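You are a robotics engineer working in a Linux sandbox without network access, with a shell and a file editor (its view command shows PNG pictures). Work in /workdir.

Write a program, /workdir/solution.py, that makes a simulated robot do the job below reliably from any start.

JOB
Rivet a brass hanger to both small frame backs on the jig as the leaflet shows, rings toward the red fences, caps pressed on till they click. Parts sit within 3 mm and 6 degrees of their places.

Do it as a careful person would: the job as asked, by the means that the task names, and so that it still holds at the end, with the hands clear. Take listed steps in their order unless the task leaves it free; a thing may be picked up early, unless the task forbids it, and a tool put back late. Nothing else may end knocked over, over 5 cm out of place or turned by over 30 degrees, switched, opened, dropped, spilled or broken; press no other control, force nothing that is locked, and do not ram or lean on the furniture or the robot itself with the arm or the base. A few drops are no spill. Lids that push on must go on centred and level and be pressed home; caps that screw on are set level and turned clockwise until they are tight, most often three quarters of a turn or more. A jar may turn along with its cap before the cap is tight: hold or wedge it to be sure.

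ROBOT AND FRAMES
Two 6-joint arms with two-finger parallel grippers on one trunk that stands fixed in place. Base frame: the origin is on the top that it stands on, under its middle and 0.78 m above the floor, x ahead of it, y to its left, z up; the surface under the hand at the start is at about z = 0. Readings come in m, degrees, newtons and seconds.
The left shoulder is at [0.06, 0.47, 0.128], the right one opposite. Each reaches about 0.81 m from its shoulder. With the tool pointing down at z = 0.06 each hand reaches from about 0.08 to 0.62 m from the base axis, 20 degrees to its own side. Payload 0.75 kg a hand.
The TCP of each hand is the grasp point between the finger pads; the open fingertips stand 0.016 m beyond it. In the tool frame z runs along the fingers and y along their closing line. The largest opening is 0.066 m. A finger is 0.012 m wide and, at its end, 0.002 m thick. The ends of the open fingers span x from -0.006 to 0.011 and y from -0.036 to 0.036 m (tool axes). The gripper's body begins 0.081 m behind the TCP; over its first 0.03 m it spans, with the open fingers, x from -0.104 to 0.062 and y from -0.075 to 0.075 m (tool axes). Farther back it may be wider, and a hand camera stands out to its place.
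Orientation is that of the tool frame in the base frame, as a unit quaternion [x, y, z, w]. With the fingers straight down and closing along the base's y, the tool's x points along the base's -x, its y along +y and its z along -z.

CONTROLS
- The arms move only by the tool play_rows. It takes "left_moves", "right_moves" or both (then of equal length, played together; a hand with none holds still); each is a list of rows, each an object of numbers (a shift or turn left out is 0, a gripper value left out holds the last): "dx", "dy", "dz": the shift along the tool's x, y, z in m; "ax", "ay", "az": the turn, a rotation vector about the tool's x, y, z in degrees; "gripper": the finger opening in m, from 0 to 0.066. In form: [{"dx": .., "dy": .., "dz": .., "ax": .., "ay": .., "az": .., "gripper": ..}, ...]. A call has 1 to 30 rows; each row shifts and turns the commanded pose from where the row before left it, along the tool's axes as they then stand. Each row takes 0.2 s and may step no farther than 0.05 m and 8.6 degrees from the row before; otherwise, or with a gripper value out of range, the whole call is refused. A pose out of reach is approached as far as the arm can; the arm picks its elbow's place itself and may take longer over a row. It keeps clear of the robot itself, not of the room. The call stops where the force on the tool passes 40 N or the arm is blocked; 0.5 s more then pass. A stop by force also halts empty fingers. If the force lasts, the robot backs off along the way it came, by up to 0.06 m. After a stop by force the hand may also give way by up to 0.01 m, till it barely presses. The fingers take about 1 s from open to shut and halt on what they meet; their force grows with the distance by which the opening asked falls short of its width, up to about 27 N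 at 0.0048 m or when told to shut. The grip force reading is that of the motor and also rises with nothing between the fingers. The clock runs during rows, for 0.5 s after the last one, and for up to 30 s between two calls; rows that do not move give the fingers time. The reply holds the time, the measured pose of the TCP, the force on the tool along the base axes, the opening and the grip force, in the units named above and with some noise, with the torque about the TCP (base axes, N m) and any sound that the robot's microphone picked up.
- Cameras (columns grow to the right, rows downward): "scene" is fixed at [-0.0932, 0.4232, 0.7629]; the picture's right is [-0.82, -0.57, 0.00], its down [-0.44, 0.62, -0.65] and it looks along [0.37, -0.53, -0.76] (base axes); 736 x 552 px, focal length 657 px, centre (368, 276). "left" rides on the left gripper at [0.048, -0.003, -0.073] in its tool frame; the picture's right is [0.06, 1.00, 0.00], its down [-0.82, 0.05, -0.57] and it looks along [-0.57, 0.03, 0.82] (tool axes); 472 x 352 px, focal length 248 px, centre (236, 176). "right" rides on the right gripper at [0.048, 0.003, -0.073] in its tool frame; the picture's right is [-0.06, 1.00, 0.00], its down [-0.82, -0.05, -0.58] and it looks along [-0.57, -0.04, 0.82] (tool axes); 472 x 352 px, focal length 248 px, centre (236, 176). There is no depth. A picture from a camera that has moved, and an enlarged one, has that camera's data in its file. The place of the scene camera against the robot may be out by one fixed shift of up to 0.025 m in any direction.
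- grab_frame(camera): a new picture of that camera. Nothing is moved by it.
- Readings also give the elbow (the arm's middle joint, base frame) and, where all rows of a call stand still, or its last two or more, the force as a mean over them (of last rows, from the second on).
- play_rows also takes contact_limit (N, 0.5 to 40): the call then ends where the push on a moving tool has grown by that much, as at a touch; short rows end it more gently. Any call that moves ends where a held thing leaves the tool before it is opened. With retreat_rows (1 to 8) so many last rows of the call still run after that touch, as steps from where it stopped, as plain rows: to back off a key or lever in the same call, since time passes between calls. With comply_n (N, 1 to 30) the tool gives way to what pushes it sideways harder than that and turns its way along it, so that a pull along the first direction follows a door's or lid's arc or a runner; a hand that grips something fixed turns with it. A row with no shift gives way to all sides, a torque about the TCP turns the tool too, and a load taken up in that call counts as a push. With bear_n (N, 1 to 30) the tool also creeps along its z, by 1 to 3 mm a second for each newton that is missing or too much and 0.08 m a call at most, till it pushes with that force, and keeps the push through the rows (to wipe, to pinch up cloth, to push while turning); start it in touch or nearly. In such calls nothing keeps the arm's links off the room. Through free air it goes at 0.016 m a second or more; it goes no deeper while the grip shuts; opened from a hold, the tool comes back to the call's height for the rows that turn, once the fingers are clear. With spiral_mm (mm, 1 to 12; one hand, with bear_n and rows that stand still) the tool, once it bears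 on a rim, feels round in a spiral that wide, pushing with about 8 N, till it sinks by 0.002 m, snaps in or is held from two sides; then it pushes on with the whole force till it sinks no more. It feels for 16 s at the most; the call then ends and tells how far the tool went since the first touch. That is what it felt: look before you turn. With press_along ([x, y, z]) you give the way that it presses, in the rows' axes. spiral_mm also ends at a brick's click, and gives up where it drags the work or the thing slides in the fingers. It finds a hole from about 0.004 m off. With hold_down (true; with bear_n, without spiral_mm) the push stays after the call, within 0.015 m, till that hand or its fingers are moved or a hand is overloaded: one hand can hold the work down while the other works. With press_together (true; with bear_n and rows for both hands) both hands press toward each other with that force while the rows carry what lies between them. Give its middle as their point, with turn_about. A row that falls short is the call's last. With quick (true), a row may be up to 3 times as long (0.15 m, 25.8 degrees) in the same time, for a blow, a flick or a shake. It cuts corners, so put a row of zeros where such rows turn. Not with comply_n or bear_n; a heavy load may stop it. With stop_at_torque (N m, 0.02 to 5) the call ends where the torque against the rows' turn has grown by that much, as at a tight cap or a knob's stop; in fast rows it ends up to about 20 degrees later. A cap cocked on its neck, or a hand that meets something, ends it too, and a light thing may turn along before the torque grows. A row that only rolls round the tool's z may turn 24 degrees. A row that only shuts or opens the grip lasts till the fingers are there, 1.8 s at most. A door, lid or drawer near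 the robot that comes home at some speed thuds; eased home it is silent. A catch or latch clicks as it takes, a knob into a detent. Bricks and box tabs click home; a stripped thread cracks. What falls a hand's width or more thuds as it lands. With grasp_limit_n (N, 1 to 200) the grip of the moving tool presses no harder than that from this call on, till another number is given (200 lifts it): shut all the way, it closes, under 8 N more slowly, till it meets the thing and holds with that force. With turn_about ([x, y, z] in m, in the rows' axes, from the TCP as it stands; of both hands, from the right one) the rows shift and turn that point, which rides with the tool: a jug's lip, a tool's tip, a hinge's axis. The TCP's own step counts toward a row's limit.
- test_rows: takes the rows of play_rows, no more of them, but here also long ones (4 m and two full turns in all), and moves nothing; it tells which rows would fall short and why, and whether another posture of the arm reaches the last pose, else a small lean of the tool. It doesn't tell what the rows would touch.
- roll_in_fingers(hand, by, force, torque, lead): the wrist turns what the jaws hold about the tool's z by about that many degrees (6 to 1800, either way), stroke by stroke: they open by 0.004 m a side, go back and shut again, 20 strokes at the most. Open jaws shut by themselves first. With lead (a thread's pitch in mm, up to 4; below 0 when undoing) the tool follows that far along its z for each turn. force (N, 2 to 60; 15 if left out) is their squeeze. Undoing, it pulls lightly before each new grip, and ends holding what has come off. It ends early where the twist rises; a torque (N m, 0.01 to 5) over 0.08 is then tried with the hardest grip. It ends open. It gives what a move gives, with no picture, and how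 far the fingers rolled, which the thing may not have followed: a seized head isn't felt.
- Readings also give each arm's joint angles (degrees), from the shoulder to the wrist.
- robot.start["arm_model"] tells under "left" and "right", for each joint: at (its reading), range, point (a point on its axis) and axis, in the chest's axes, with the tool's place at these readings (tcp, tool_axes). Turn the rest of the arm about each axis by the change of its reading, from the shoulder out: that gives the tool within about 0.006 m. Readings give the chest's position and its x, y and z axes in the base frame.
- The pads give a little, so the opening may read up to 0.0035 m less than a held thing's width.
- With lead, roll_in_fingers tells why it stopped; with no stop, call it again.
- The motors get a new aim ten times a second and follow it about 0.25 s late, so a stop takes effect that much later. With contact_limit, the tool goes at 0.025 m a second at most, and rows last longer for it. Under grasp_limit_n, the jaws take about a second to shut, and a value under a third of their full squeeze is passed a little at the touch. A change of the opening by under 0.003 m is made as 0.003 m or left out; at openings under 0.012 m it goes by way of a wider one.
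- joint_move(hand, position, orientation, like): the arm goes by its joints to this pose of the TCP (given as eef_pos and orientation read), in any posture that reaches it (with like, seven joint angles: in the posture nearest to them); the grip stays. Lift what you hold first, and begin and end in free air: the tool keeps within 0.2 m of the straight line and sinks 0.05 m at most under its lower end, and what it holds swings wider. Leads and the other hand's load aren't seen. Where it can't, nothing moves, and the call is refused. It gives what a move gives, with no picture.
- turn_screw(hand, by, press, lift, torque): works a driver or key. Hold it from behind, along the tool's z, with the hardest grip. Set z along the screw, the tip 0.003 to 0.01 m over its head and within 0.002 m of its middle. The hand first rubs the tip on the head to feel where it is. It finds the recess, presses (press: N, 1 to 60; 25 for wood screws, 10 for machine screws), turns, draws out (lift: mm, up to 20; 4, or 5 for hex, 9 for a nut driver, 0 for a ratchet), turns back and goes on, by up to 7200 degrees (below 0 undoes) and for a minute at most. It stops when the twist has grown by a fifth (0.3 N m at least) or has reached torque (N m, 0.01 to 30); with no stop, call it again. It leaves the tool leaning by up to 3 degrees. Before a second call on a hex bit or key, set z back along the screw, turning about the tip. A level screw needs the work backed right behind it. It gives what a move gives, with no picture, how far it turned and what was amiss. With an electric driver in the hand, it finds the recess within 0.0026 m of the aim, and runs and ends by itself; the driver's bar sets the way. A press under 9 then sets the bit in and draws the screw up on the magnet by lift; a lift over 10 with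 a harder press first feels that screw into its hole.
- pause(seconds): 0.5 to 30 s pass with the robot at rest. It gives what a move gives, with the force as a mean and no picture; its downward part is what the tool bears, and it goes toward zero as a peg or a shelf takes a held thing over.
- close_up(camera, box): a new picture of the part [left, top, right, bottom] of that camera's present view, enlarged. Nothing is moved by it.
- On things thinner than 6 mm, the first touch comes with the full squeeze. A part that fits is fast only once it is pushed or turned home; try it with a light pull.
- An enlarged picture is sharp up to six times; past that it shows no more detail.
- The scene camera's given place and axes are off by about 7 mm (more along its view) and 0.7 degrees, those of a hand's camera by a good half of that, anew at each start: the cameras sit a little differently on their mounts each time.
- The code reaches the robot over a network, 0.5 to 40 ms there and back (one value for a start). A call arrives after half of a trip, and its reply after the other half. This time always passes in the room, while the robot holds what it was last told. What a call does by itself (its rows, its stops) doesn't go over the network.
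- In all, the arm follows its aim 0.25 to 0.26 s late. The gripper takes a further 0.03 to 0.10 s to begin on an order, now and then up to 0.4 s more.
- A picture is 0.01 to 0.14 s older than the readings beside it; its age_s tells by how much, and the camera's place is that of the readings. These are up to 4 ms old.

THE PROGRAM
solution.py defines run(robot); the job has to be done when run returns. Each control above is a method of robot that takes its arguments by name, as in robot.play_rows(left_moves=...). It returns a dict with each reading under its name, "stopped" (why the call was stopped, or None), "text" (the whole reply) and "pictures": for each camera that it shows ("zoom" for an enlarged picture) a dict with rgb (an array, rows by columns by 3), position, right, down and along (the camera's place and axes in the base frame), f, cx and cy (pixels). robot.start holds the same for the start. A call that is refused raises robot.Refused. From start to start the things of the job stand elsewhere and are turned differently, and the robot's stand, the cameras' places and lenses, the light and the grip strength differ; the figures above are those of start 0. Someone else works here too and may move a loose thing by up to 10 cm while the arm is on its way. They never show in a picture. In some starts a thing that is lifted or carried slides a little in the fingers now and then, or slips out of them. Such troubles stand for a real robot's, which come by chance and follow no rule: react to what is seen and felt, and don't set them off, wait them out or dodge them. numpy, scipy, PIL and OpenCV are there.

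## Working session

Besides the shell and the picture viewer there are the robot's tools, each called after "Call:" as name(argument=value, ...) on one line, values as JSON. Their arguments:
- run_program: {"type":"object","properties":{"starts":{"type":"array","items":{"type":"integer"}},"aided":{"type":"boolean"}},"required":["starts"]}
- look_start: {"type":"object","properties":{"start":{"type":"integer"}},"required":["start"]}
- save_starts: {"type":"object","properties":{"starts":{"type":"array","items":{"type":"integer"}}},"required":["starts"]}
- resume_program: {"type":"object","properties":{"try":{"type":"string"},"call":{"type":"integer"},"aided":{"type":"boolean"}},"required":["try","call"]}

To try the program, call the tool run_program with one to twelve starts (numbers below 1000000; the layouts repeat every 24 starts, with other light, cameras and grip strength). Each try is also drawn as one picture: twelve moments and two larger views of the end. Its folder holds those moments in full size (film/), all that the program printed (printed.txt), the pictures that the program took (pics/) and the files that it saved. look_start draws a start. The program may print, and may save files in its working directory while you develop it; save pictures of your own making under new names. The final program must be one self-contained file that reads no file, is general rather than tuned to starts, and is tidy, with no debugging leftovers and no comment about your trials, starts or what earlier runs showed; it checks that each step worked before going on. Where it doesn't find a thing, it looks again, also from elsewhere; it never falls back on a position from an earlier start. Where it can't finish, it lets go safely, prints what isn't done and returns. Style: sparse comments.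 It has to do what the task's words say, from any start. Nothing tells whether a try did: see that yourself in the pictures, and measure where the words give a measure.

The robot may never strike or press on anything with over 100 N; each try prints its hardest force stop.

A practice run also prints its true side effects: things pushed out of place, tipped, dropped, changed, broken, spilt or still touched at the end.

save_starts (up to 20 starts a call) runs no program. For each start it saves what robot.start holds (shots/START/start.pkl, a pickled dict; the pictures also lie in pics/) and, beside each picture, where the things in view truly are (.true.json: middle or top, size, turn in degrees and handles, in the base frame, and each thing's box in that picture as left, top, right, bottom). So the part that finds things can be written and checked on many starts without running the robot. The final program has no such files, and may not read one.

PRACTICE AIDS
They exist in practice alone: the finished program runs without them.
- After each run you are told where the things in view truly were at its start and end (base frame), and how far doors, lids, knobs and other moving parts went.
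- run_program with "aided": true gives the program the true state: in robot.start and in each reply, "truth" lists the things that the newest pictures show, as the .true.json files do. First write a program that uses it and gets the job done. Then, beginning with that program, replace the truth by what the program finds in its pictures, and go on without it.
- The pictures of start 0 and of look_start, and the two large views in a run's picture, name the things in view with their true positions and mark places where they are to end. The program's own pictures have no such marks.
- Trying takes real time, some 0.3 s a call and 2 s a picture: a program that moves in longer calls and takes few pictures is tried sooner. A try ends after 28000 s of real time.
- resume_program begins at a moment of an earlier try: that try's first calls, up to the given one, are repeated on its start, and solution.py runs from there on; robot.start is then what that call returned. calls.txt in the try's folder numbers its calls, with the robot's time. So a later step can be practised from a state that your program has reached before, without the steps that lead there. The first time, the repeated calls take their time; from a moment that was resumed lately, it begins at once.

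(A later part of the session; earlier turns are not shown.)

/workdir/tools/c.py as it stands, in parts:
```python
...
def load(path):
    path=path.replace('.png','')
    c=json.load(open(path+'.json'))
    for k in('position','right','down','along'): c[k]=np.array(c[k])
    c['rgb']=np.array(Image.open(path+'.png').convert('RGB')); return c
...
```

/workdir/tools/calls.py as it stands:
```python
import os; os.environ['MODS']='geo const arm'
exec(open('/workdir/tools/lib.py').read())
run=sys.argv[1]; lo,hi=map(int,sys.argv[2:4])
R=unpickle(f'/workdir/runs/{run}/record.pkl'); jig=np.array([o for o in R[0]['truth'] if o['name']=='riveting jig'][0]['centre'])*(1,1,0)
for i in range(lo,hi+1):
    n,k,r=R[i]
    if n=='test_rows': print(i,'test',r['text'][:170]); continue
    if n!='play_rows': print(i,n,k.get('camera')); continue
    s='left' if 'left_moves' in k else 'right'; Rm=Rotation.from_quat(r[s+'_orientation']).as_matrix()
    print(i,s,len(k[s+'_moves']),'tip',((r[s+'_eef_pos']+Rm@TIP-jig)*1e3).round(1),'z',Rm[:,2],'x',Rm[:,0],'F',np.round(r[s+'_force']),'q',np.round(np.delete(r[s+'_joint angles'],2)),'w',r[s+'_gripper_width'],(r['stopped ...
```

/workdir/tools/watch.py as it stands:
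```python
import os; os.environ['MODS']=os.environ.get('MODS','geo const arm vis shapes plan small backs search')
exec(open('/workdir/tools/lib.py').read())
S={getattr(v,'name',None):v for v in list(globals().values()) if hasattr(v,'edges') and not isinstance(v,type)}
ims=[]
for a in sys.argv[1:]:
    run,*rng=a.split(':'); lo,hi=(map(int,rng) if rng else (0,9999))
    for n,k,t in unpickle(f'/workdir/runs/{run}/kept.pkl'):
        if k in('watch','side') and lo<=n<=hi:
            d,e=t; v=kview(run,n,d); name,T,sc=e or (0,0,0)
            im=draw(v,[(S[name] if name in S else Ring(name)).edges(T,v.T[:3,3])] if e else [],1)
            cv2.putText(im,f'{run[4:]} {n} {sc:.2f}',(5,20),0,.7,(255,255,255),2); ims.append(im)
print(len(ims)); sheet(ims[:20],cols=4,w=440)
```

```bash
cd /workdir; cat dev/vis.py dev/shapes.py
```

```text
def outline(view, M):
    """Pixels, picture normals and depths of edge points (rows of point and tangent)."""
    T = inv(view.T)
    C = apply(T, M[:, :3])
    uv = view.pixel(C)
    t = unit(view.pixel(C + 1e-4 * M[:, 3:6] @ T[:3, :3].T) - uv + 1e-12)
    return uv, t[:, ::-1] * (1, -1), C[:, 2]


def find_edges(view, M, reach):
    """The clearest colour step across each edge point, within reach pixels."""
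    uv, n, depth = outline(view, M)
    s = np.arange(-reach - 1, reach + 1.01, 0.5)
    across = uv[:, None] + s[:, None] * n[:, None]
    along = n[:, None, ::-1] * (1, -1)
    profile = sum(sample(view.rgb, across + k * along) for k in (-1.2, 0, 1.2)) / 3
    change = profile[:, 2:] - profile[:, :-2]
    step = np.where(M[:, 6:].any(1)[:, None], (change * M[:, None, 6:]).sum(2), np.linalg.norm(change, axis=2))
    s = s[1:-1]
    i = np.argmax((step * np.exp(-0.5 * (s / reach) ** 2))[:, 1:-1], 1) + 1
    a, b, c = (step[np.arange(len(i)), i + k] for k in (-1, 0, 1))
    offset = s[i] + 0.5 * np.clip(0.5 * (a - c) / np.minimum(a - 2 * b + c, -1e-6), -1, 1)
    seen = view.inside(uv, reach + 1) & (depth > 0.03) & (sample(view.clear(reach), uv) > 0.5)
    return uv + offset[:, None] * n, n, seen, seen & (b > 5) & (b >= np.maximum(a, c))


def fit_edges(views, model, spread, reaches):
    """Fit parameters so that model(x, view) lies on the edges seen; gives them, their information and the support."""
    x, spread = np.zeros(len(spread)), np.asarray(spread, float)
    for reach in reaches:
        found = [find_edges(v, model(x, v), reach) for v in views]
        scale = max(0.4, reach / 5)

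        def misfit(y):
            return np.concatenate([((v.project(model(y, v)[ok, :3]) - uv[ok]) * n[ok]).sum(1)
                                   for v, (uv, n, _, ok) in zip(views, found)])

        for _ in range(3):
            r = misfit(x)
            J = np.column_stack([(misfit(x + 1e-3 * d) - r) / 1e-3 for d in np.diag(spread)])
            w = 1 / (1 + (r / scale) ** 2) / (2 * scale) ** 2
            H = J.T * w @ J + np.eye(len(x))
            x = x - spread * np.linalg.solve(H, J.T @ (w * r) + x / spread)
    good = np.sum(np.abs(misfit(x)) < 1)
    return x, H / np.outer(spread, spread), good / max(1, sum(f[2].sum() for f in found)), good


def carried(T, M):
    return np.hstack([apply(T, M[:, :3]), M[:, 3:6] @ T[:3, :3].T, M[:, 6:]])


def redness(view):
    smooth = cv2.GaussianBlur(view.rgb, (0, 0), 1) + 10
    return np.clip(np.log(smooth[..., 0] / smooth[..., 1]), -0.15, 0.75)


def patch(x0, x1, y0, y1, z, step):
    x, y = np.meshgrid(*(np.linspace(a, b, 2 + int((b - a) / step)) for a, b in ((x0, x1), (y0, y1))))
    return np.column_stack([x.ravel(), y.ravel(), np.full(x.size, z)])


def jig_edges(eye):
    edges = []
    for y in (-ANVIL_Y, ANVIL_Y):
        left, right = y + ANVIL_HALF, y - ANVIL_HALF
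        end = ANVIL_Z if eye[0] < 0.091 else 0.058
        edges += [segment((-0.06, right, ANVIL_Z), (0.08, right, ANVIL_Z), colour=STEEL),
                  segment((0.08, left, ANVIL_Z), (-0.06, left, ANVIL_Z), colour=STEEL),
                  segment((-0.06, left, ANVIL_Z), (-0.06, right, ANVIL_Z), 0.003, STEEL),
                  segment((0.091, right, end), (0.091, left, end), 0.003, STEEL),
                  segment((0.103, right, 0.058), (0.103, left, 0.058), 0.003, RED),
                  circle(vec(POCKET_X, y, ANVIL_Z), POCKET_R, colour=-STEEL)]
    return np.vstack(edges)


def jig_colours():
    parts = [(patch(-0.05, 0.08, -0.012, 0.012, 0.018, 0.02), 0.35), (patch(-0.1, -0.09, -0.11, 0.11, 0.018, 0.03), 0.35),
             (patch(-0.13, -0.12, -0.12, 0.12, BOARD_Z, 0.03), -0.15)]
    for y in (-ANVIL_Y, ANVIL_Y):
        parts += [(patch(0.094, 0.1, y - 0.023, y + 0.023, 0.058, 0.006), 0.75),
                  (patch(-0.055, 0.08, y - 0.022, y + 0.022, ANVIL_Z, 0.02), -0.05)]
    red = np.concatenate([np.full(len(P), value) for P, value in parts])
    return np.vstack([P for P, _ in parts]), red


def best_pose(view, poses):
    """Of these poses of the jig in the camera's frame, the one whose colours agree best with the picture."""
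    P, red = jig_colours()
    image, clear, scores = redness(view), view.clear(2), []
    for block in np.array_split(poses, 1 + len(poses) // 3000):
        uv = view.pixel(P @ block[:, :3, :3].transpose(0, 2, 1) + block[:, None, :3, 3])
        seen = view.inside(uv) * sample(clear, uv)
        scores.append((seen * (0.06 - np.minimum((sample(image, uv) - red) ** 2, 0.15))).sum(1))
    return poses[np.argmax(np.concatenate(scores))]


def find_jig(view):
    grid = np.stack(np.meshgrid(np.arange(0.15, 0.55, 0.008), np.arange(-0.3, 0.3, 0.008)), -1).reshape(-1, 2)
    poses = np.concatenate([np.tile(pose(turn(Z, a), (0, 0, 0)), (len(grid), 1, 1)) for a in range(-30, 31, 5)])
    poses[:, :2, 3] = np.tile(grid, (len(poses) // len(grid), 1))
    return view.T @ best_pose(view, inv(view.T) @ poses)


def locate_camera(view, edges, spread, reaches, least):
    """The camera's pose by known edges and its information, or None if fewer than the least number fit."""
    model = lambda x, v: carried(view.T @ inv(nudge(x)) @ inv(view.T), edges)
    x, information, support, count = fit_edges([view], model, np.repeat(spread, 3), reaches)
    log("sight", round(support, 2), count, "move", gap(view.T, view.T @ nudge(x))[:3] * 1e3)
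    return (view.T @ nudge(x), information) if support > 0.6 and count >= least else None


def sight_jig(arm, view, rough, in_sight=None):
    """Locate the hand's camera against the jig and add that to the arm's calibration."""
    if rough:
        tilts = np.radians(np.stack(np.meshgrid(*[np.arange(-10, 10.1, 1)] * 2, np.arange(-8, 8.1, 2)), -1).reshape(-1, 3))
        poses = np.tile(np.eye(4), (len(tilts), 1, 1))
        poses[:, :3, :3] = rot(tilts)
        view.T = inv(best_pose(view, poses @ inv(view.T)))
    edges = jig_edges(view.T[:3, 3])
    if in_sight:
        edges = edges[in_sight(view.T[:3, 3], edges[:, :3] + 0.0005 * Z)]
    sighting = locate_camera(view, edges, (0.02, 0.1), (12, 10, 8, 6, 4, 3, 2, 2), 80)
    if sighting:
        arm.calibrate(*sighting, arm.q)
    return bool(sighting)


def sight_fingers(arm, views):
    """Locate the camera against the open fingers, which alone stay sharp in the mean of several views."""
    view, edges = copy.copy(arm.lens), []
    view.rgb, view.T = np.mean([v.rgb for v in views], 0), arm.mount
    for s in (-1, 1):
        near, far = vec(0.00932, s * 0.03141, 0.016), vec(-0.00153, s * 0.03295, 0.016)
        for start, way, length in ((near, vec(0.2235, s * 0.362, -1), 0.045), (far, vec(-0.168, 0, -1), 0.05), (far, X, 0.008)):
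            edges.append(segment(start + 0.002 * way, start + length * way, 0.0015))
    sighting = locate_camera(view, np.vstack(edges), (0.002, 0.005), (8, 6, 4, 3, 2, 2), 80)
    if sighting:
        arm.calibrate(*sighting)


class Turned:
    """A part with a round outline. Its rims are radius and height in mm, and whether the rim is sharp."""

    def __init__(self, name, rims, waist, lying, topples):
        self.name, self.lying, self.topples = name, lying, topples
        self.profile, self.sharp = np.array(rims)[:, :2] / 1000, [rim[2] for rim in rims]
        self.middle, self.radius, self.grain = vec(0, 0, self.profile[[0, -1], 1].mean()), 0.011, 1.7e-4
        self.waist = self.profile[waist:waist + 2]
        self.rims = [circle(vec(0, 0, z), r, 2 * int(4 + 3000 * r)) for r, z in self.profile]
        self.points = np.vstack(self.rims)[:, :3]

    def edges(self, T, eye):
        """The sharp rims in sight and the silhouette."""
        rows = [np.column_stack([rim, np.full(len(rim), sharp)]) for rim, sharp in zip(self.rims, self.sharp)]
        eye = apply(inv(T), eye)
        rho, toward = np.hypot(*eye[:2]), np.arctan2(eye[1], eye[0])
        for (r0, z0), (r1, z1) in zip(self.profile, self.profile[1:]):
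            ratio = (r0 + (eye[2] - z0) * (r1 - r0) / (z1 - z0)) / rho if z1 - z0 > 0.0012 else 1
            for a in (toward + np.arccos(ratio), toward - np.arccos(ratio)) if abs(ratio) < 0.999 else ():
                out = vec(np.cos(a), np.sin(a), 0)
                side = segment(r0 * out + z0 * Z, r1 * out + z1 * Z, 0.001 * np.linalg.norm(eye) / rho)
                rows.append(np.column_stack([side, np.ones(len(side))]))
        M = np.vstack(rows)
        steps = np.outer((1, -1), np.geomspace(3e-4, 0.016, 12))[..., None, None]
        ray = M[:, :3] + steps * unit(eye - M[:, :3])
        within = np.interp(ray[..., 2], *self.profile.T[::-1], -1, -1) - np.hypot(ray[..., 0], ray[..., 1])
        before, behind = within.max(1) > 3e-5
        return carried(T, M[~before & (~behind | (M[:, 9] > 0)), :9])

    def rests(self, step=10):
        """The poses in which it can lie at the origin."""
        tilts = [(self.lying, a) for a in range(0, 360, step)] + [(0, 0)] + [(180, 0)] * (self.lying == 90)
        return [self.resting(turn(Z, a) @ turn(Y, tilt)) for tilt, a in tilts]

    def resting(self, R):
        return pose(R, -R @ self.middle * (1, 1, 0) - (self.points @ R[2]).min() * Z)


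class Ring:
    """A round edge, such as the rim of a pocket."""

    middle, radius, grain = np.zeros(3), 0.011, 1.7e-4

    def __init__(self, name, radius):
        self.name, self.rim = name, circle(np.zeros(3), radius, int(12 + 6000 * radius))

    def edges(self, T, eye):
        return carried(T, self.rim)


class Back:
    """A frame back: the origin is the middle of its underside, x points to the end with the hole."""

    name, middle, radius, grain = "frame back", vec(0, 0, 0.003), 0.1, 5e-4
    half, hole = vec(0.09, 0.05, 0.0015), vec(POCKET_X, 0, 0.003)
    points = box_points(-half, half, 0.012) + 0.0015 * Z

    def edges(self, T, eye, sharp=False):
        """The outline; sharp leaves out the sides whose face shows, where the edge is seen double."""
        eye, corners = apply(inv(T), eye), [self.half * c for c in ((-1, -1, 0), (1, -1, 0), (1, 1, 0), (-1, 1, 0))]
        rows = []
        for a, b in zip(corners, corners[1:] + corners):
            top = 0.003 * Z * (np.cross(b - a, eye - a)[2] > 0)
            if top.any() or not sharp:
                rows.append(segment(a + top, b + top, 0.004, WOOD))
        return carried(T, np.vstack(rows))


class Hanger:
    """A hanger: the origin is under the middle of its hole, x points to the ring."""

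    name, middle, radius, grain = "hanger", vec(0.017, 0, 0.002), 0.026, 2e-4
    points = box_points(vec(-0.009, -0.014, 0), vec(0.043, 0.014, 0.006), 0.007)

    def __init__(self):
        end = circle(0.0015 * Z, 0.009, 48)
        self.tab = np.vstack([circle(0.0015 * Z, 0.00363, 24), end[end[:, 0] < 0]]
                             + [segment((0, y, 0.0015), (0.017, y, 0.0015), 0.0012) for y in (-0.009, 0.009)])
        ring = vec((23.4, -13.1, 3), (31.3, -13.1, 3), (40.1, -7.2, 3), (42, 0, 3)) / 1000
        ring = np.vstack([ring, ring[-2::-1] * (1, -1, 1)])
        self.rods = [(vec(0.021, -0.008, 0.003), vec(0.021, 0.008, 0.003), 0.003)]
        self.rods += [(a, b, 0.00115) for a, b in zip(ring, ring[1:])]

    def edges(self, T, eye):
        eye, rows = apply(inv(T), eye), [self.tab]
        for a, b, radius in self.rods:
            out = radius * unit(np.cross(b - a, eye - a))
            rows += [segment(a + side, b + side, 0.0022) for side in (out, -out)]
        return carried(T, np.vstack(rows))

    def rests(self, step=10):
        return [tip_at(turn(Z, a), np.zeros(3), self.middle * (1, 1, 0)) for a in range(0, 360, step // 2)]


RIVET = Turned("rivet", [(6.1, 0, 1), (7, 0.7, 0), (7, 1.7, 1), (3, 1.7, 1), (3, 12.8, 0), (1.9, 14.5, 1)], 3, 110, 40)
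CAP = Turned("cap", [(3.35, 0, 1), (7.1, 0, 1), (7.1, 7.6, 0), (5.95, 9.4, 1), (3, 10, 0)], 1, 90, 35)
STUB = Turned("rivet's tip", [(3, -7.5, 0), (3, -1.7, 0), (1.9, 0, 1)], 0, 90, 0)
POCKET, HOLE, CROWN = Ring("pocket", POCKET_R), Ring("hole", 0.0038), Ring("rivet's end", 0.0019)
BACK, HANGER = Back(), Hanger()


def shrunk(view, k):
    small = copy.copy(view)
    small.size = np.round(view.size * min(1, k))
    k = small.size[0] / view.size[0]
    small.f, small.c = view.f * k, (view.c + 0.5) * k - 0.5
    small.rgb = cv2.resize(view.rgb, tuple(small.size.astype(int)), interpolation=cv2.INTER_AREA)
    return small


def edge_field(view):
    """Sharp edges as vectors of their doubled angle; soft shading and shadows drop out."""
    image = cv2.GaussianBlur(view.rgb, (0, 0), 0.7)
    gx, gy = (cv2.Sobel(image, cv2.CV_32F, *d) / 8 for d in ((1, 0), (0, 1)))
    power = (gx * gx + gy * gy).sum(2) + 1e-6
    ridge = np.maximum(np.sqrt(power) - cv2.GaussianBlur(np.sqrt(power), (0, 0), 2.5), 0) ** 2
    weight = ridge / (ridge + 1 + 2 * np.percentile(power, 25)) * view.clear(1) / power
    return np.dstack([(gx * gx - gy * gy).sum(2), (2 * gx * gy).sum(2)]) * weight[..., None]


def field_of(view, grain, blur):
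    """The view with its edge field in place of colours, at no finer than grain pixels a radian."""
    field = shrunk(view, grain / view.f)
    field.rgb = cv2.GaussianBlur(edge_field(field), (0, 0), blur)
    return field


def weights(normals):
    """Edge directions as doubled angles: plain, and times either part of themselves, which shows a one-sided match."""
    d = np.column_stack([normals[:, 0] ** 2 - normals[:, 1] ** 2, 2 * normals.prod(1)]).astype(np.float32)
    return np.stack([d, d * d[:, :1], d * d[:, 1:]])


def agreement(field, shape, T, wary):
    uv, n, _ = outline(field, shape.edges(T, field.T[:3, 3]))
    seen = field.inside(uv) * sample(field.clear(1), uv)
    total, *lopsided = (sample(field.rgb, uv) * weights(n)).sum(2) @ seen / max(seen.sum(), 0.4 * len(seen))
    return total - wary * np.hypot(*lopsided)


def match(view, shape, guesses, span, wary):
    """Each guessed pose shifted level, by up to span, to where it follows the edges best; best first."""
    coarse = 2.6 * shape.grain
    grain = np.median([apply(inv(view.T), T[:3, 3])[2] for T in guesses]) / coarse
    field = field_of(view, 2 * grain, 0.5)
    field.rgb = cv2.GaussianBlur(field.rgb, (0, 0), 0.6 * field.f / grain)
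    field = shrunk(field, grain / field.f)
    n, found = int(span / coarse * min(1, field.f / grain)) + 1, []
    padded = np.pad(field.rgb, ((2 * n + 1,) * 2,) * 2 + ((0, 0),))
    windows = np.lib.stride_tricks.sliding_window_view(padded, (2 * n + 1,) * 2, (0, 1))
    for T in guesses:
        uv, normal, _ = outline(field, shape.edges(T, view.T[:3, 3]))
        u, v = np.clip(np.round(uv).astype(int) + n + 1, 0, np.array(windows.shape[1::-1]) - 1).T
        total, *lopsided = np.tensordot(weights(normal), windows[v, u], 2) / len(u)
        score = total - wary * np.hypot(*lopsided)
        C = apply(T, shape.middle)
        shift = np.array(np.unravel_index(score.argmax(), score.shape))[::-1] - n
        found.append((score.max(), shifted(T, field.on_level(field.project(C) + shift, C[2]) - C)))
    return sorted(found, key=lambda f: -f[0])


def refine(view, shape, T, spread, reaches):
    """Fit a part's pose to a picture; spread is how far it may shift and turn about its middle."""
    C = apply(T, shape.middle)
    change = lambda x: pose(np.eye(3), C) @ nudge(x) @ pose(np.eye(3), -C)
    for stage in (reaches[:-2], reaches[-2:]):
        edges = shape.edges(T, view.T[:3, 3])
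        T = change(fit_edges([view], lambda x, v: carried(change(x), edges), spread, stage)[0]) @ T
    return T


def recognise(view, shape, guesses, span, spread, wary=0):
    """How well the best pose near the guesses fits (0 to 1), and that pose; wary discounts mere straight lines."""
    rough = match(view, shape, guesses, span, wary)
    view = shrunk(view, apply(inv(view.T), rough[0][1][:3, 3])[2] / shape.grain / view.f)
    field = field_of(view, view.f, 0.7)
    fits = [refine(view, shape, T, spread, (4, 3, 2, 2)) for _, T in rough[:8]]
    return max(((agreement(field, shape, T, wary), T) for T in fits), key=lambda f: f[0])
```

```bash
cd /workdir; cat tools/lg.sh tools/lib.py; tools/lg.sh 023 12 | grep -n -A22 "set_hanger 1" | head -90
```

```text
#!/bin/bash
r=$1; shift
for s in "$@"; do echo "== $s"; grep -v "sight \|resync\|offsets\|skip\|^  File\|^    \|^Traceback\|^$" /workdir/runs/${r}_start$s/log.txt | cut -c1-200; done
import os,pickle,json,sys
from PIL import Image
for f in os.environ.get('MODS','geo const arm vis').split():
    exec(compile(open(f'/workdir/dev/{f}.py').read(),f'/workdir/dev/{f}.py','exec'))
np.set_printoptions(precision=2, suppress=True, linewidth=200)
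log=print
def loadpic(path):
    path=path.replace('.png','')
    c=json.load(open(path+'.json')); c['rgb']=np.array(Image.open(path+'.png').convert('RGB')); return c
def draw(view,Ms,scale=1,cols=((0,255,255),(255,0,255),(255,255,0),(0,255,0))):
    im=cv2.resize(view.rgb.astype(np.uint8),None,fx=scale,fy=scale,interpolation=cv2.INTER_CUBIC)
    for M,col in zip(Ms,cols*9):
        for u in view.project(np.atleast_2d(M)[:,:3]):
            if abs(u).max()<1e4: cv2.circle(im,tuple((((u+.5)*scale-.5)*16).round().astype(int)),12,col,-1,cv2.LINE_AA,4)
    return im
def sheet(ims,out='/tmp/a.png',cols=3,w=None):
    if w: ims=[cv2.resize(i,(w,int(i.shape[0]*w/i.shape[1])),interpolation=cv2.INTER_AREA) for i in ims]
    H=max(i.shape[0] for i in ims);W=max(i.shape[1] for i in ims)
    M=np.zeros((H*((len(ims)+cols-1)//cols),W*cols,3),np.uint8)
    for k,i in enumerate(ims): M[k//cols*H:k//cols*H+i.shape[0],k%cols*W:k%cols*W+i.shape[1]]=i
    Image.fromarray(M).save(out)
def unpickle(path):
    out=[]
    with open(path,'rb') as f:
        while True:
            try: out.append(pickle.load(f))
            except EOFError: return out
def kept(run,name): return [(n,t) for n,k,t in unpickle(f'/workdir/runs/{run}/kept.pkl') if k==name]
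_P={}
def picfile(run,n):
    import glob
    if run not in _P:
        R=unpickle(f'/workdir/runs/{run}/record.pkl')
        calls=[i for i in range(1,len(R)) if R[i][2].get('pictures')]
        files=[f for f in sorted(glob.glob(f'/workdir/runs/{run}/pics/*.png'),key=lambda f:int(f.split('/')[-1].split('_')[0])) if '/000_' not in f]
        if len(files)!=len(calls): print('mismatch',len(files),len(calls))
        _P[run]=dict(zip(calls,files))
    return _P[run][n]
def kview(run,n,d):
    v=View.__new__(View); v.__dict__.update(d)
    v.rgb=np.array(Image.open(picfile(run,n)).convert('RGB'),np.float32) if d['rgb'] is None else cv2.imdecode(d['rgb'],1).astype(np.float32); return v
def offline(s,jx=None):
    class Rb: start=pickle.load(open(f'/workdir/shots/{s}/start.pkl','rb'))
    room=Room([Arm(Rb,'left'),Arm(Rb,'right')])
    for a in room.arms:
        a.base=pose(np.eye(3),(-(jx or (0.335 if s in(7,9,12,19) else 0.285)),0.06,0))
        a.q=a.posture(a.base @ pose(facing(0), (0.26, a.sign * 0.41, 0.22)))
    return room
keep=lambda *a:None
keep_view=keep
80:[321] ----- set_hanger 1
81-[326] inspect hanger 0.7 [-0.93  0.39 -0.06] [0.   0.04 0.02]
82-[329] pick left hanger 0 0 0 False seen 0.68 [-0.15  0.02 -0.47]
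83-[331] poise 1 [ 0.22  0.77 -0.35] elbow 115
84-[332] at [-0.6  -0.36  0.22]
85-[334] in hand 0.5 0.0171 [-0.58  0.29 -0.07] free 0.52 [-0.37 -0.06  0.78] [-1.  0. -0.] hanger z27 t0 d1 z26
86-[336] in hand 0.67 0.0171 [ 0.22 -0.   -0.1 ] free 0.71 [-0.19 -0.06  0.35] [-1. -0. -0.] hanger z52 t0 d1 z50
87-[336] TROUBLE no clear way for the left hand ['set_hanger', 'set_on', 'travel']
88-[345] inspect hanger 0.06 [-0.78 -0.91  2.78] [2.84 3.02 0.25]
89-[348] inspect hanger 0.05 [ 0.27 -1.28 -0.5 ] [ 0.53 -0.27  0.15]
90:[348] ----- set_hanger 1
91-[351] inspect hanger 0.11 [-1.85  4.75 -0.  ] [-0.   -0.   -0.02]
92-[354] survey left [107.54 229.25 248.92] -179
93-[357] identify hanger [0.55] [ -2.34 203.76  49.98] 0 hanger z51 t0 d1
94-[361] identify hanger [0.42] [ -1.31 203.62  50.  ] 0 hanger z51 t0 d2
95-[364] pick left hanger 0 0 0 False seen 0.61 [ 0.12  0.16 -0.85]
96-[369] poise 4 [0.51 0.47 1.68] elbow 95
97-[370] at [ 0.51 -0.63  2.06]
98-[372] in hand 0.49 0.0171 [-0.08  0.37 -0.06] free 0.51 [-0.26 -0.04  0.74] [-1.  1. -1.] hanger z51 t0 d0 z49
99-[374] in hand 0.69 0.0171 [ 0.24 -0.04 -0.11] free 0.75 [-0.16 -0.03  0.52] [-0. -0. -0.] hanger z74 t0 d0 z72
100-[374] TROUBLE the hanger cannot be brought to the rivet in this grip ['set_hanger']
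101-[383] inspect hanger 0.06 [-0.6  -1.89  0.21] [-3.04 -1.2   0.22]
102-[386] inspect hanger 0.06 [-0.61 -2.06  1.52] [-1.63  1.52  0.72]
103:[386] ----- set_hanger 1
104-[389] inspect hanger 0.11 [-1.72  4.88 -0.  ] [ 0.   -0.    0.01]
105-[392] survey left [109.22 227.89 248.12] 180
106-[395] identify hanger [0.55] [ -0.35 205.11  50.01] 0 rivet z58 t1 d0
107-[399] identify hanger [0.41] [  0.66 204.62  49.99] 0 rivet z58 t1 d0
108-[402] pick left hanger 0 0 0 False seen 0.61 [ 0.14  0.35 -0.75]
109-[403] poise 0 [-0.38 -0.12 -0.93] elbow 95
110-[404] at [-0.16 -1.61  1.59]
111-[406] in hand 0.48 0.0171 [-0.24  0.41 -0.04] free 0.50 [-0.41 -0.08  1.08] [1. 0. 0.] hanger z51 t0 d1 z49
112-[408] in hand 0.65 0.0171 [ 0.21 -0.08 -0.09] free 0.76 [-0.3  -0.07  0.56] [-0. -1.  0.] hanger z51 t0 d1 z74
113-[408] TROUBLE the hanger cannot be brought to the rivet in this grip ['set_hanger']
114-[417] inspect hanger 0.07 [-0.68 -1.6   1.78] [ 1.28 -0.16  0.43]
115-[420] inspect hanger 0.06 [-0.3  -0.8  -0.73] [ 0.55 -0.68  0.05]
116:[420] ----- set_hanger 1
117-[423] inspect hanger 0.13 [-0.85  4.77 -0.  ] [-0.    0.   -0.23]
118-[426] survey left [107.88 229.08 245.48] 180
119-[429] identify hanger [0.54] [ -0.85 204.65  50.03] 0 hanger z67 t0 d1
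120-[433] identify hanger [0.41] [  0.33 204.08  50.  ] 0 hanger z67 t0 d0
121-[436] pick left hanger 0 -2 0 False seen 0.61 [-0.23 -0.02 -0.9 ]
122-[440] poise 3 [-0.86 -0.11  1.  ] elbow 95
123-[441] at [ 0.12 -1.34  2.01]
124-[443] in hand 0.49 0.0171 [-0.14  0.34 -0.05] free 0.51 [-0.44 -0.04  1.41] [-1.  1. -1.] hanger z51 t0 d0 z49
125-[445] in hand 0.66 0.0171 [ 0.11 -0.   -0.09] free 0.73 [-0.21 -0.01  0.58] [ 0. -0. -0.] hanger z76 t0 d1 z74
126-[445] TROUBLE the hanger cannot be brought to the rivet in this grip ['set_hanger']
127-[454] inspect hanger 0.05 [-0.9  -0.13  0.11] [1.82 1.35 0.1 ]
128-[457] inspect hanger 0.06 [-0.1  -0.71 -1.2 ] [-0.3   0.15 -0.04]
129:[457] ----- set_hanger 1
130-[460] inspect hanger 0.11 [-1.72  4.86  0.  ] [-0.    0.   -0.02]
131-[463] survey left [109.52 227.37 245.58] 180
132-[466] identify hanger [0.52] [ -0.75 206.02  50.02] 0 rivet z58 t1 d1
133-[470] identify hanger [0.43] [  0.24 204.26  50.01] 0 rivet z58 t1 d1
134-[473] pick left hanger 0 -4 0 False seen 0.58 [ 0.19  0.18 -0.88]
135-[477] poise 3 [-0.42 -0.34 -0.67] elbow 95
136-[478] at [ 0.74 -0.61  1.95]
137-[480] in hand 0.46 0.0171 [ 0.03  0.33 -0.02] free 0.49 [-0.41 -0.1   1.34] [-1.  1. -0.] hanger z51 t0 d1 z49
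138-[482] in hand 0.66 0.0171 [ 0.17 -0.02 -0.09] free 0.74 [-0.17 -0.05  0.51] [-1. -0.  0.] hanger z78 t0 d1 z76
139-[482] TROUBLE the hanger cannot be brought to the rivet in this grip ['set_hanger']
140-[491] inspect hanger 0.06 [-1.01 -0.46  1.25] [0.49 2.33 0.36]
141-[494] inspect hanger 0.05 [-0.29 -1.08  1.8 ] [1.51 0.87 0.27]
142:[494] ----- set_hanger 1
143-[497] inspect hanger 0.12 [-1.54  4.52  0.  ] [0.   0.   0.07]
144-[500] survey left [109.22 230.15 248.38] 180
145-[503] identify hanger [0.55] [ -1.09 206.1   50.03] 0 rivet z58 t1 d1
146-[507] identify hanger [0.41] [ -0.48 204.9   50.01] 0 rivet z58 t1 d2
147-[510] pick left hanger 0 -4 0 False seen 0.61 [-0.01 -0.03 -0.77]
148-[514] poise 3 [ 0.76  0.17 -0.83] elbow 95
149-[515] at [0.82 0.26 1.71]
150-[517] in hand 0.48 0.0174 [ 0.03  0.33 -0.01] free 0.50 [ 0.02  0.08 -0.17] [ 2. -1. -1.] hanger z51 t0 d1 z49
151-[519] in hand 0.67 0.0174 [ 0.02 -0.03 -0.1 ] free 0.75 [-0.2  -0.06  0.42] [-1. -0.  1.] hanger z76 t0 d0 z74
152-[519] TROUBLE the hanger cannot be brought to the rivet in this grip ['set_hanger']
153-[528] inspect hanger 0.07 [-0.78 -1.29  2.69] [-0.13  3.52  0.62]
154-[531] inspect hanger 0.06 [-0.62 -1.15  2.35] [0.64 2.6  0.01]
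155-[531] ----- set_hanger -1
156-[536] inspect hanger 0.75 [-0.23 -0.18 -0.08] [-0.01  0.03 -0.63]
157-[539] pick right hanger 0 -1 0 False seen 0.68 [ 0.06 -0.02  0.05]
158-[544] poise 4 [-0.64  0.38  0.62] elbow 130
159-[545] at [-0.47 -1.42 -0.02]
160-[547] in hand 0.5 0.0174 [0.01 0.06 0.03] free 0.50 [ 0.26  0.02 -0.55] [-1. -0. -0.] hanger z27 t0 d1 z26
161-[549] in hand 0.62 0.0174 [ 0.04 -0.03 -0.  ] free 0.63 [ 0.3  -0.04 -0.7 ] [-1. -1. -0.] hanger z54 t0 d1 z52
162-[552] target 0.48 [-0.57 -0.42  0.01]
163-[553] in hand 0.56 0.0174 [ 0.02 -0.09  0.01] free 0.56 [ 0.5   0.06 -1.14] [ 1. -1.  0.] hanger z79 t1 d1 z78
164-[560] poise 5 [ 0.21  0.38 -0.15] elbow 81
```

```bash
cd /workdir; tools/lg.sh 023 20 | tail -60 | cut -c1-220; ls runs/023_start20 runs/023_start20/film
```

```text
[457] identify cap [0.38 0.16] [ 69.56 369.17   0.12] 90 cap z0 t90 d6
[460] identify cap [0.23 0.13] [ 69.17 370.2    0.07] 90 cap z0 t90 d2
[463] identify cap [0.28 0.12] [ 69.13 369.51   0.12] 90 cap z0 t90 d2
[463] found [ 69.13 369.51   0.12] 90
[467] pick left cap 90 91 25 False seen 0.6 [0.27 0.25 0.12]
[478] REPLY stopped in row 7 (left hand): the force on the tool passed its limit at 40 N (the readings are from after the stop); the commanded pose is now the measured one None
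[478] TROUBLE the left arm was stopped: stopped in row 7 (left hand): the force on the tool passed its limit at 40 N (the readings are from after the stop); the commanded pose is now the measured one 
[484] inspect cap 0.19 [-2.75 -1.33 -0.14] [ 2.99 -0.65 -0.02]
[487] inspect cap 0.26 [-1.76  0.86 -0.01] [ 4.5  -2.62  0.01]
[487] ----- set_cap 1
[490] survey left [  2.64 286.95 254.6 ] 45
[493] identify cap [0.36 0.17] [ 69.75 369.31   0.11] 90 cap z0 t90 d6
[496] identify cap [0.23 0.11] [ 69.17 370.2    0.06] 90 cap z0 t90 d2
[499] identify cap [0.29 0.11] [ 69.02 369.6    0.12] 90 cap z0 t90 d2
[499] found [ 69.02 369.6    0.12] 90
[502] pick left cap 90 -88 25 False seen 0.52 [ 0.21 -0.08  0.02]
[512] REPLY stopped in row 6 (left hand): the force on the tool passed its limit at 40 N (the readings are from after the stop); the commanded pose is now the measured one None
[512] TROUBLE the left arm was stopped: stopped in row 6 (left hand): the force on the tool passed its limit at 40 N (the readings are from after the stop); the commanded pose is now the measured one 
[517] inspect cap 0.19 [-2.64 -1.36  0.06] [ 2.22 -0.53 -0.  ]
[520] inspect cap 0.25 [-1.7   0.8   0.03] [ 3.6  -2.24  0.  ]
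[520] ----- set_cap 1
[523] survey left [  4.19 287.06 254.66] 45
[526] identify cap [0.15 0.14] [161.37 467.83   0.1 ] 90 -
[527] identify cap [0.18 0.14] [ 52.17 432.41   0.1 ] 90 -
[528] identify cap [0.37 0.18] [ 69.64 369.29   0.11] 90 cap z0 t90 d6
[531] identify cap [0.23 0.11] [ 69.19 370.21   0.09] 90 cap z0 t90 d2
[534] identify cap [0.27 0.12] [ 68.96 369.64   0.11] 90 cap z0 t90 d2
[534] found [ 68.96 369.64   0.11] 90
[538] pick left cap 90 91 25 False seen 0.61 [ 0.27 -0.08  0.1 ]
[548] REPLY stopped in row 6 (left hand): the force on the tool passed its limit at 40 N (the readings are from after the stop); the commanded pose is now the measured one None
[548] TROUBLE the left arm was stopped: stopped in row 6 (left hand): the force on the tool passed its limit at 40 N (the readings are from after the stop); the commanded pose is now the measured one 
[554] inspect cap 0.19 [-2.45 -1.04 -0.19] [ 4.71 -0.3  -0.02]
[557] inspect cap 0.23 [-1.85  0.78  0.09] [ 4.   -1.98  0.  ]
[557] ----- set_cap 1
[560] survey left [  1.98 286.36 254.28] 45
[563] identify cap [0.17 0.14] [155.66 466.79   7.1 ] 90 -
[564] identify cap [0.16 0.14] [157.9  462.41  -2.  ] 0 -
[565] identify cap [0.38 0.16] [ 69.25 368.94   0.11] 90 cap z0 t90 d7
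[568] identify cap [0.23 0.12] [ 69.29 369.32   0.13] 90 cap z0 t90 d2
[571] identify cap [0.31 0.13] [ 68.78 369.73   0.11] 90 cap z0 t90 d2
[571] found [ 68.78 369.73   0.11] 90
[575] pick left cap 90 91 25 False seen 0.59 [0.57 0.06 0.09]
[586] REPLY stopped in row 5 (left hand): the force on the tool passed its limit at 40 N (the readings are from after the stop); the commanded pose is now the measured one None
[586] TROUBLE the left arm was stopped: stopped in row 5 (left hand): the force on the tool passed its limit at 40 N (the readings are from after the stop); the commanded pose is now the measured one 
[592] inspect cap 0.2 [-2.51 -1.34 -0.13] [ 3.01 -1.03  0.  ]
[595] inspect cap 0.24 [-1.47  0.82  0.1 ] [ 3.51 -2.87 -0.02]
[595] ----- set_cap 1
[598] survey left [  2.9  286.53 254.38] 45
[601] identify cap [0.15 0.12] [158.54 462.86  -2.  ] 0 -
[602] identify cap [0.18 0.13] [ 52.25 432.28   0.1 ] 90 -
[603] identify cap [0.34 0.17] [ 69.66 369.13   0.11] 90 cap z0 t90 d6
[606] identify cap [0.23 0.11] [ 69.35 368.97   0.1 ] 90 cap z0 t90 d2
[609] identify cap [0.28 0.11] [ 68.82 369.64   0.1 ] 90 cap z0 t90 d2
[609] found [ 68.82 369.64   0.1 ] 90
[613] pick left cap 90 91 25 False seen 0.59 [ 0.48 -0.01  0.11]
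[623] REPLY stopped in row 5 (left hand): the force on the tool passed its limit at 40 N (the readings are from after the stop); the commanded pose is now the measured one None
[623] TROUBLE the left arm was stopped: stopped in row 5 (left hand): the force on the tool passed its limit at 40 N (the readings are from after the stop); the commanded pose is now the measured one 
[629] inspect cap 0.2 [-2.61 -1.15 -0.17] [ 5.12  0.42 -0.02]
[632] inspect cap 0.25 [-1.72  0.62  0.07] [ 5.35 -1.5  -0.02]
[634] END {1: ['cap on the rivet', 'cap pressed home'], -1: []}
runs/023_start20:
calls.txt
film
film.png
kept.pkl
log.txt
pics
printed.txt
record.pkl
solution.py

runs/023_start20/film:
00_0s.png
01_38s.png
02_78s.png
03_119s.png
04_175s.png
05_248s.png
06_399s.png
07_552s.png
08_727s.png
09_853s.png
10_996s.png
11_1163s.png
```

```bash
cd /workdir; export OMP_NUM_THREADS=1; python3 tools/calls.py 023_start20 464 480; python3 tools/watch.py 023_start20:455:468; ls shots/20/pics; cat shots/20/pics/000_scene.true.json | python3 -c "
import json,sys
d=json.load(sys.stdin)
for o in (d if isinstance(d,list) else d.get('things',d)): print(o)" | cut -c1-260
```

```text
464 test every row is in reach
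465 left 30 tip [ 74.6 377.   65.2] z [ 0.04  0.36 -0.93] x [-0.94 -0.3  -0.16] F [-3.  3. -0.] q [ 38.  10. 109. -19.  73.  65.] w 0.0256 
466 left 28 tip [ 83.2 375.   23.2] z [ 0.07  0.5  -0.86] x [-0.06 -0.86 -0.5 ] F [-0. -1.  3.] q [ 42.  19. 108. -26.  72. 139.] w 0.0256 
467 close_up left
468 left 8 tip [ 83.1 372.5   8.5] z [ 0.08  0.48 -0.87] x [-0.1  -0.87 -0.49] F [-7.  4. 12.] q [ 42.  20. 110. -26.  69. 138.] w 0.0264 
469 left 8 tip [ 84.5 372.9   8.5] z [ 0.09  0.48 -0.87] x [-0.09 -0.87 -0.49] F [-9.  5. 19.] q [ 42.  20. 110. -26.  69. 139.] w 0.0268 
470 left 8 tip [ 84.5 372.8   8.5] z [ 0.08  0.48 -0.87] x [-0.09 -0.87 -0.49] F [-8.  4. 20.] q [ 42.  20. 110. -26.  69. 139.] w 0.0264 
471 left 8 tip [ 84.5 372.8   8.4] z [ 0.09  0.48 -0.87] x [-0.09 -0.87 -0.48] F [-9.  6. 24.] q [ 41.  20. 110. -26.  69. 139.] w 0.0266 
472 left 8 tip [ 84.5 373.    8.4] z [ 0.08  0.48 -0.87] x [-0.09 -0.87 -0.49] F [-8.  6. 25.] q [ 41.  20. 110. -26.  69. 139.] w 0.0266 
473 left 8 tip [ 84.5 372.9   8.5] z [ 0.09  0.48 -0.87] x [-0.08 -0.87 -0.49] F [-9.  6. 27.] q [ 42.  20. 110. -26.  69. 139.] w 0.0266 
474 left 8 tip [ 84.6 372.9   8.5] z [ 0.08  0.48 -0.87] x [-0.08 -0.87 -0.49] F [-10.   6.  30.] q [ 42.  20. 110. -26.  69. 139.] w 0.0268 
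475 left 8 tip [ 84.5 373.    8.4] z [ 0.08  0.48 -0.87] x [-0.08 -0.87 -0.49] F [-8.  6. 32.] q [ 42.  20. 110. -26.  69. 139.] w 0.0264 
476 left 8 tip [ 84.5 373.    8.3] z [ 0.09  0.48 -0.88] x [-0.09 -0.87 -0.48] F [-10.   6.  36.] q [ 41.  20. 110. -26.  68. 139.] w 0.0266 
477 left 8 tip [ 84.6 373.    8.4] z [ 0.08  0.48 -0.87] x [-0.08 -0.87 -0.49] F [-9.  7. 37.] q [ 42.  20. 110. -26.  69. 139.] w 0.0268 
478 left 8 tip [ 84.2 372.9   8.4] z [ 0.08  0.48 -0.87] x [-0.09 -0.87 -0.49] F [-0. -1.  5.] q [ 42.  20. 110. -26.  69. 139.] w 0.0258 stopped in row 7 (le
479 left 3 tip [ 86.  373.    8.8] z [ 0.09  0.48 -0.87] x [-0.08 -0.87 -0.48] F [ 4. -3.  1.] q [ 41.  20. 110. -26.  69. 139.] w 0.0366 
480 left 6 tip [ 85.8 372.7  30.4] z [ 0.09  0.48 -0.87] x [-0.08 -0.87 -0.48] F [ 1. -1. -5.] q [ 41.  18. 108. -26.  72. 137.] w 0.0368 
4
000_left.json
000_left.png
000_left.true.json
000_right.json
000_right.png
000_right.true.json
000_scene.json
000_scene.png
000_scene.true.json
{'name': 'press rivet', 'centre': [0.159, 0.236, 0.019], 'size': [0.014, 0.014, 0.014], 'yaw': 38.0, 'tilt': 0, 'foot_top_z': [0.012, 0.027], 'box': [274, 208, 281, 217]}
{'name': 'small frame back', 'centre': [0.285, 0.145, 0.05], 'size': [0.1, 0.18, 0.003], 'yaw': -90.0, 'tilt': 0, 'foot_top_z': [0.048, 0.051], 'box': [302, 179, 402, 243]}
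{'name': 'brass hanger', 'centre': [0.284, 0.242, 0.027], 'size': [0.03, 0.051, 0.006], 'yaw': -90.0, 'tilt': 0, 'foot_top_z': [0.024, 0.03], 'box': [324, 181, 350, 195]}
{'name': 'press rivet', 'centre': [0.319, -0.417, 0.007], 'size': [0.014, 0.014, 0.014], 'yaw': 61.0, 'tilt': 0, 'foot_top_z': [0.0, 0.015], 'box': [555, 479, 566, 490]}
{'name': 'small frame back', 'centre': [0.285, -0.265, 0.05], 'size': [0.1, 0.18, 0.003], 'yaw': 90.0, 'tilt': 0, 'foot_top_z': [0.048, 0.051], 'box': [440, 338, 555, 442]}
{'name': 'brass hanger', 'centre': [0.283, -0.362, 0.027], 'size': [0.03, 0.051, 0.006], 'yaw': -90.0, 'tilt': 0, 'foot_top_z': [0.024, 0.03], 'box': [500, 439, 536, 465]}
{'name': 'rivet cap', 'centre': [0.356, 0.308, 0.0], 'size': [0.014, 0.014, 0.01], 'yaw': 1.0, 'tilt': 90, 'foot_top_z': [-0.009, 0.008], 'box': [352, 165, 360, 173]}
{'name': 'rivet cap', 'centre': [0.413, -0.042, 0.017], 'size': [0.014, 0.014, 0.01], 'yaw': 34.0, 'tilt': 0, 'foot_top_z': [0.012, 0.022], 'box': [471, 263, 476, 273]}
{'name': 'riveting jig', 'centre': [0.285, -0.06, 0.035], 'size': [0.24, 0.21, 0.046], 'yaw': -90.0, 'tilt': 0, 'foot_top_z': [0.012, 0.058], 'box': [324, 255, 506, 382]}
{'name': 'riveting board', 'centre': [0.285, -0.06, 0.024], 'size': [0.68, 0.28, 0.048], 'yaw': -90.0, 'tilt': 0, 'foot_top_z': [0.0, 0.048], 'box': [263, 166, 616, 529]}
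{'name': 'mortar crumb', 'centre': [0.437, 0.209, -0.004], 'size': [0.016, 0.017, 0.006], 'yaw': -90.0, 'tilt': 0, 'foot_top_z': [-0.007, -0.001]}
{'name': 'tile shard', 'centre': [0.391, 0.403, -0.004], 'size': [0.083, 0.081, 0.005], 'yaw': -90.0, 'tilt': 0, 'foot_top_z': [-0.007, -0.002], 'box': [329, 135, 375, 156]}
{'name': 'rubber stamp', 'centre': [0.21, 0.34, 0.039], 'size': [0.062, 0.032, 0.078], 'yaw': -75.0, 'tilt': 0, 'foot_top_z': [0.0, 0.078], 'handles': [[0.21, 0.34, 0.061]], 'box': [269, 147, 299, 189]}
{'name': 'mortar lump', 'centre': [0.397, 0.474, 0.004], 'size': [0.058, 0.037, 0.021], 'yaw': -90.0, 'tilt': 0, 'foot_top_z': [-0.007, 0.014], 'box': [335, 113, 349, 129]}
{'name': 'riveting leaflet', 'centre': [0.54, -0.16, 0.133], 'size': [0.42, 0.193, 0.265], 'yaw': -90.0, 'tilt': 0, 'foot_top_z': [0.0, 0.265], 'box': [459, 88, 736, 420]}
{'name': 'mortar lump', 'centre': [0.538, 0.439, 0.011], 'size': [0.085, 0.074, 0.036], 'yaw': -90.0, 'tilt': 0, 'foot_top_z': [-0.007, 0.029]}
```

View /tmp/a.png

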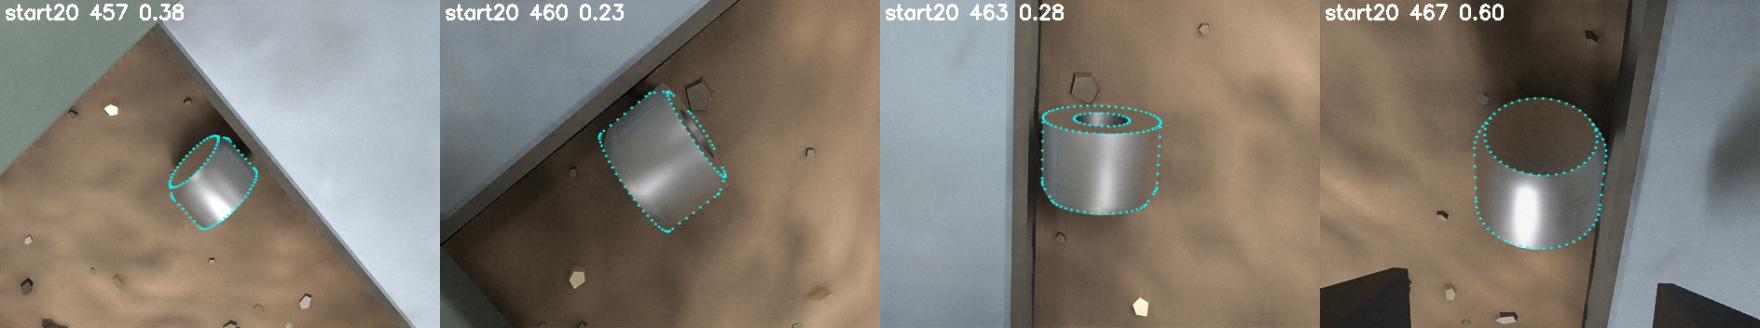

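```bash
cd /workdir; ls shots | tr '\n' ' '; python3 - <<'E'
from PIL import Image
ims=[Image.open(f'shots/{s}/pics/000_scene.png').convert('RGB') for s in (20,12,3,7)]
M=Image.new('RGB',(736*2,552*2))
for k,i in enumerate(ims): M.paste(i,(k%2*736,k//2*552))
M.save('/tmp/a.png')
E
python3 - <<'E'
import json,glob,numpy as np
for s in range(24):
    T={}
    for c in ('scene','left','right'):
        d=json.load(open(f'/workdir/shots/{s}/pics/000_{c}.true.json'))
        for o in (d if isinstance(d,list) else d.get('things',d)): T[o['name'],tuple(o['centre'])]=o
    jig=[o for o in T.values() if o['name']=='riveting jig'][0]
    j=np.array(jig['centre'])*(1,1,0)
    print(s,jig['centre'][:2],jig['yaw'],' | '.join(f"{o['name'].split()[1][0]} {(np.array(o['centre'])-j)*1e3} t{o['tilt']}".replace('. ',' ').replace('.]',']') for o in sorted(T.values(),key=lambda o:o['name']) if o['name'] in('press rivet','rivet cap')))
E
```

```text
0 1 10 11 12 13 14 15 16 17 18 19 2 20 21 22 23 3 4 5 6 7 8 9 0 [0.285, -0.06] -90.0 r [-168  237    5] t110 | r [-101 -368    5] t110 | c [ 70 145  17] t0 | c [  99 -199   17] t0
1 [0.285, -0.06] -90.0 r [ 54 373   7] t0 | r [-123 -255   19] t0 | c [157 285  -2] t180
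2 [0.285, -0.06] -90.0 r [ 24 143  19] t0 | r [-112 -172   19] t0 | c [115 156  17] t0
3 [0.285, -0.06] -90.0 r [-109  278   19] t0 | r [ -77 -358    7] t0 | c [169 184   0] t87 | c [ 118 -213   17] t0
4 [0.285, -0.06] -90.0 r [-136  305   19] t0 | r [ -12 -401    7] t0 | c [131  31  17] t0 | c [ 127 -193   17] t0
5 [0.285, -0.06] -90.0 r [-85 265  19] t0 | r [-150 -103    7] t0 | c [110 207  17] t0 | c [ 110 -245   17] t0
6 [0.285, -0.06] -90.0 r [ -2 360   5] t110 | c [105 203  17] t0 | c [ 116 -239   17] t0
7 [0.335, -0.06] -90.0 r [-138   81   19] t0 | r [-134  -39   19] t0 | c [149 147   5] t0 | c [  70 -148   17] t0
8 [0.285, -0.06] -90.0 r [-136  264   19] t0 | r [-134   -8   19] t0 | c [149 211   5] t0
9 [0.335, -0.06] -90.0 r [ 37 366   5] t110 | r [ -52 -372    7] t0 | c [121 258  17] t0 | c [ 132 -222   17] t0
10 [0.285, -0.06] -90.0 r [ 58 300  19] t0 | r [-139  -31   19] t0 | c [ 97 266  17] t0
11 [0.285, -0.06] -90.0 r [-131  377    5] t110 | r [ -99 -209   19] t0 | c [155 323  -2] t180 | c [  66 -144   17] t0
12 [0.335, -0.06] -90.0 r [-134  354    7] t0 | r [ -91 -351    7] t0 | c [136 158  17] t0 | c [135 -64  17] t0
13 [0.285, -0.06] -90.0 r [-24 378   7] t0 | r [ -72 -334   19] t0 | c [139 164  17] t0 | c [ 127 -258   17] t0
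14 [0.285, -0.06] -90.0 r [-60 276  19] t0 | r [-118 -184   19] t0 | c [125 150  17] t0 | c [  62 -147   17] t0
15 [0.285, -0.06] -90.0 r [-115  279   19] t0 | r [ -29 -141   19] t0 | c [ 65 287  17] t0 | c [ 131 -307   17] t0
16 [0.285, -0.06] -90.0 r [-105  148   19] t0 | r [ -95 -390    7] t0 | c [ 98 247  17] t0 | c [ 124 -190   17] t0
17 [0.285, -0.06] -90.0 r [-167  120    5] t110 | r [-112 -271   19] t0 | c [ 72 143  17] t0
18 [0.285, -0.06] -90.0 r [-120  261   19] t0 | c [107 148  17] t0 | c [ 128 -145   17] t0
19 [0.335, -0.06] -90.0 r [-118  287   19] t0 | r [ -16 -377    7] t0 | c [131 255  17] t0 | c [ 129 -114   17] t0
20 [0.285, -0.06] -90.0 r [-126  296   19] t0 | r [  34 -357    7] t0 | c [ 71 368   0] t90 | c [128  18  17] t0
21 [0.285, -0.06] -90.0 r [ 51 265  19] t0 | r [ -65 -326   19] t0 | c [130 235  17] t0 | c [ 117 -162   17] t0
22 [0.285, -0.06] -90.0 r [ 52 312  19] t0 | r [  20 -402    7] t0 | c [101 274  17] t0 | c [ 107 -301   17] t0
23 [0.285, -0.06] -90.0 r [-134  218   19] t0 | r [-161 -153    5] t110 | c [139 230  17] t0 | c [ 124 -238   17] t0
```

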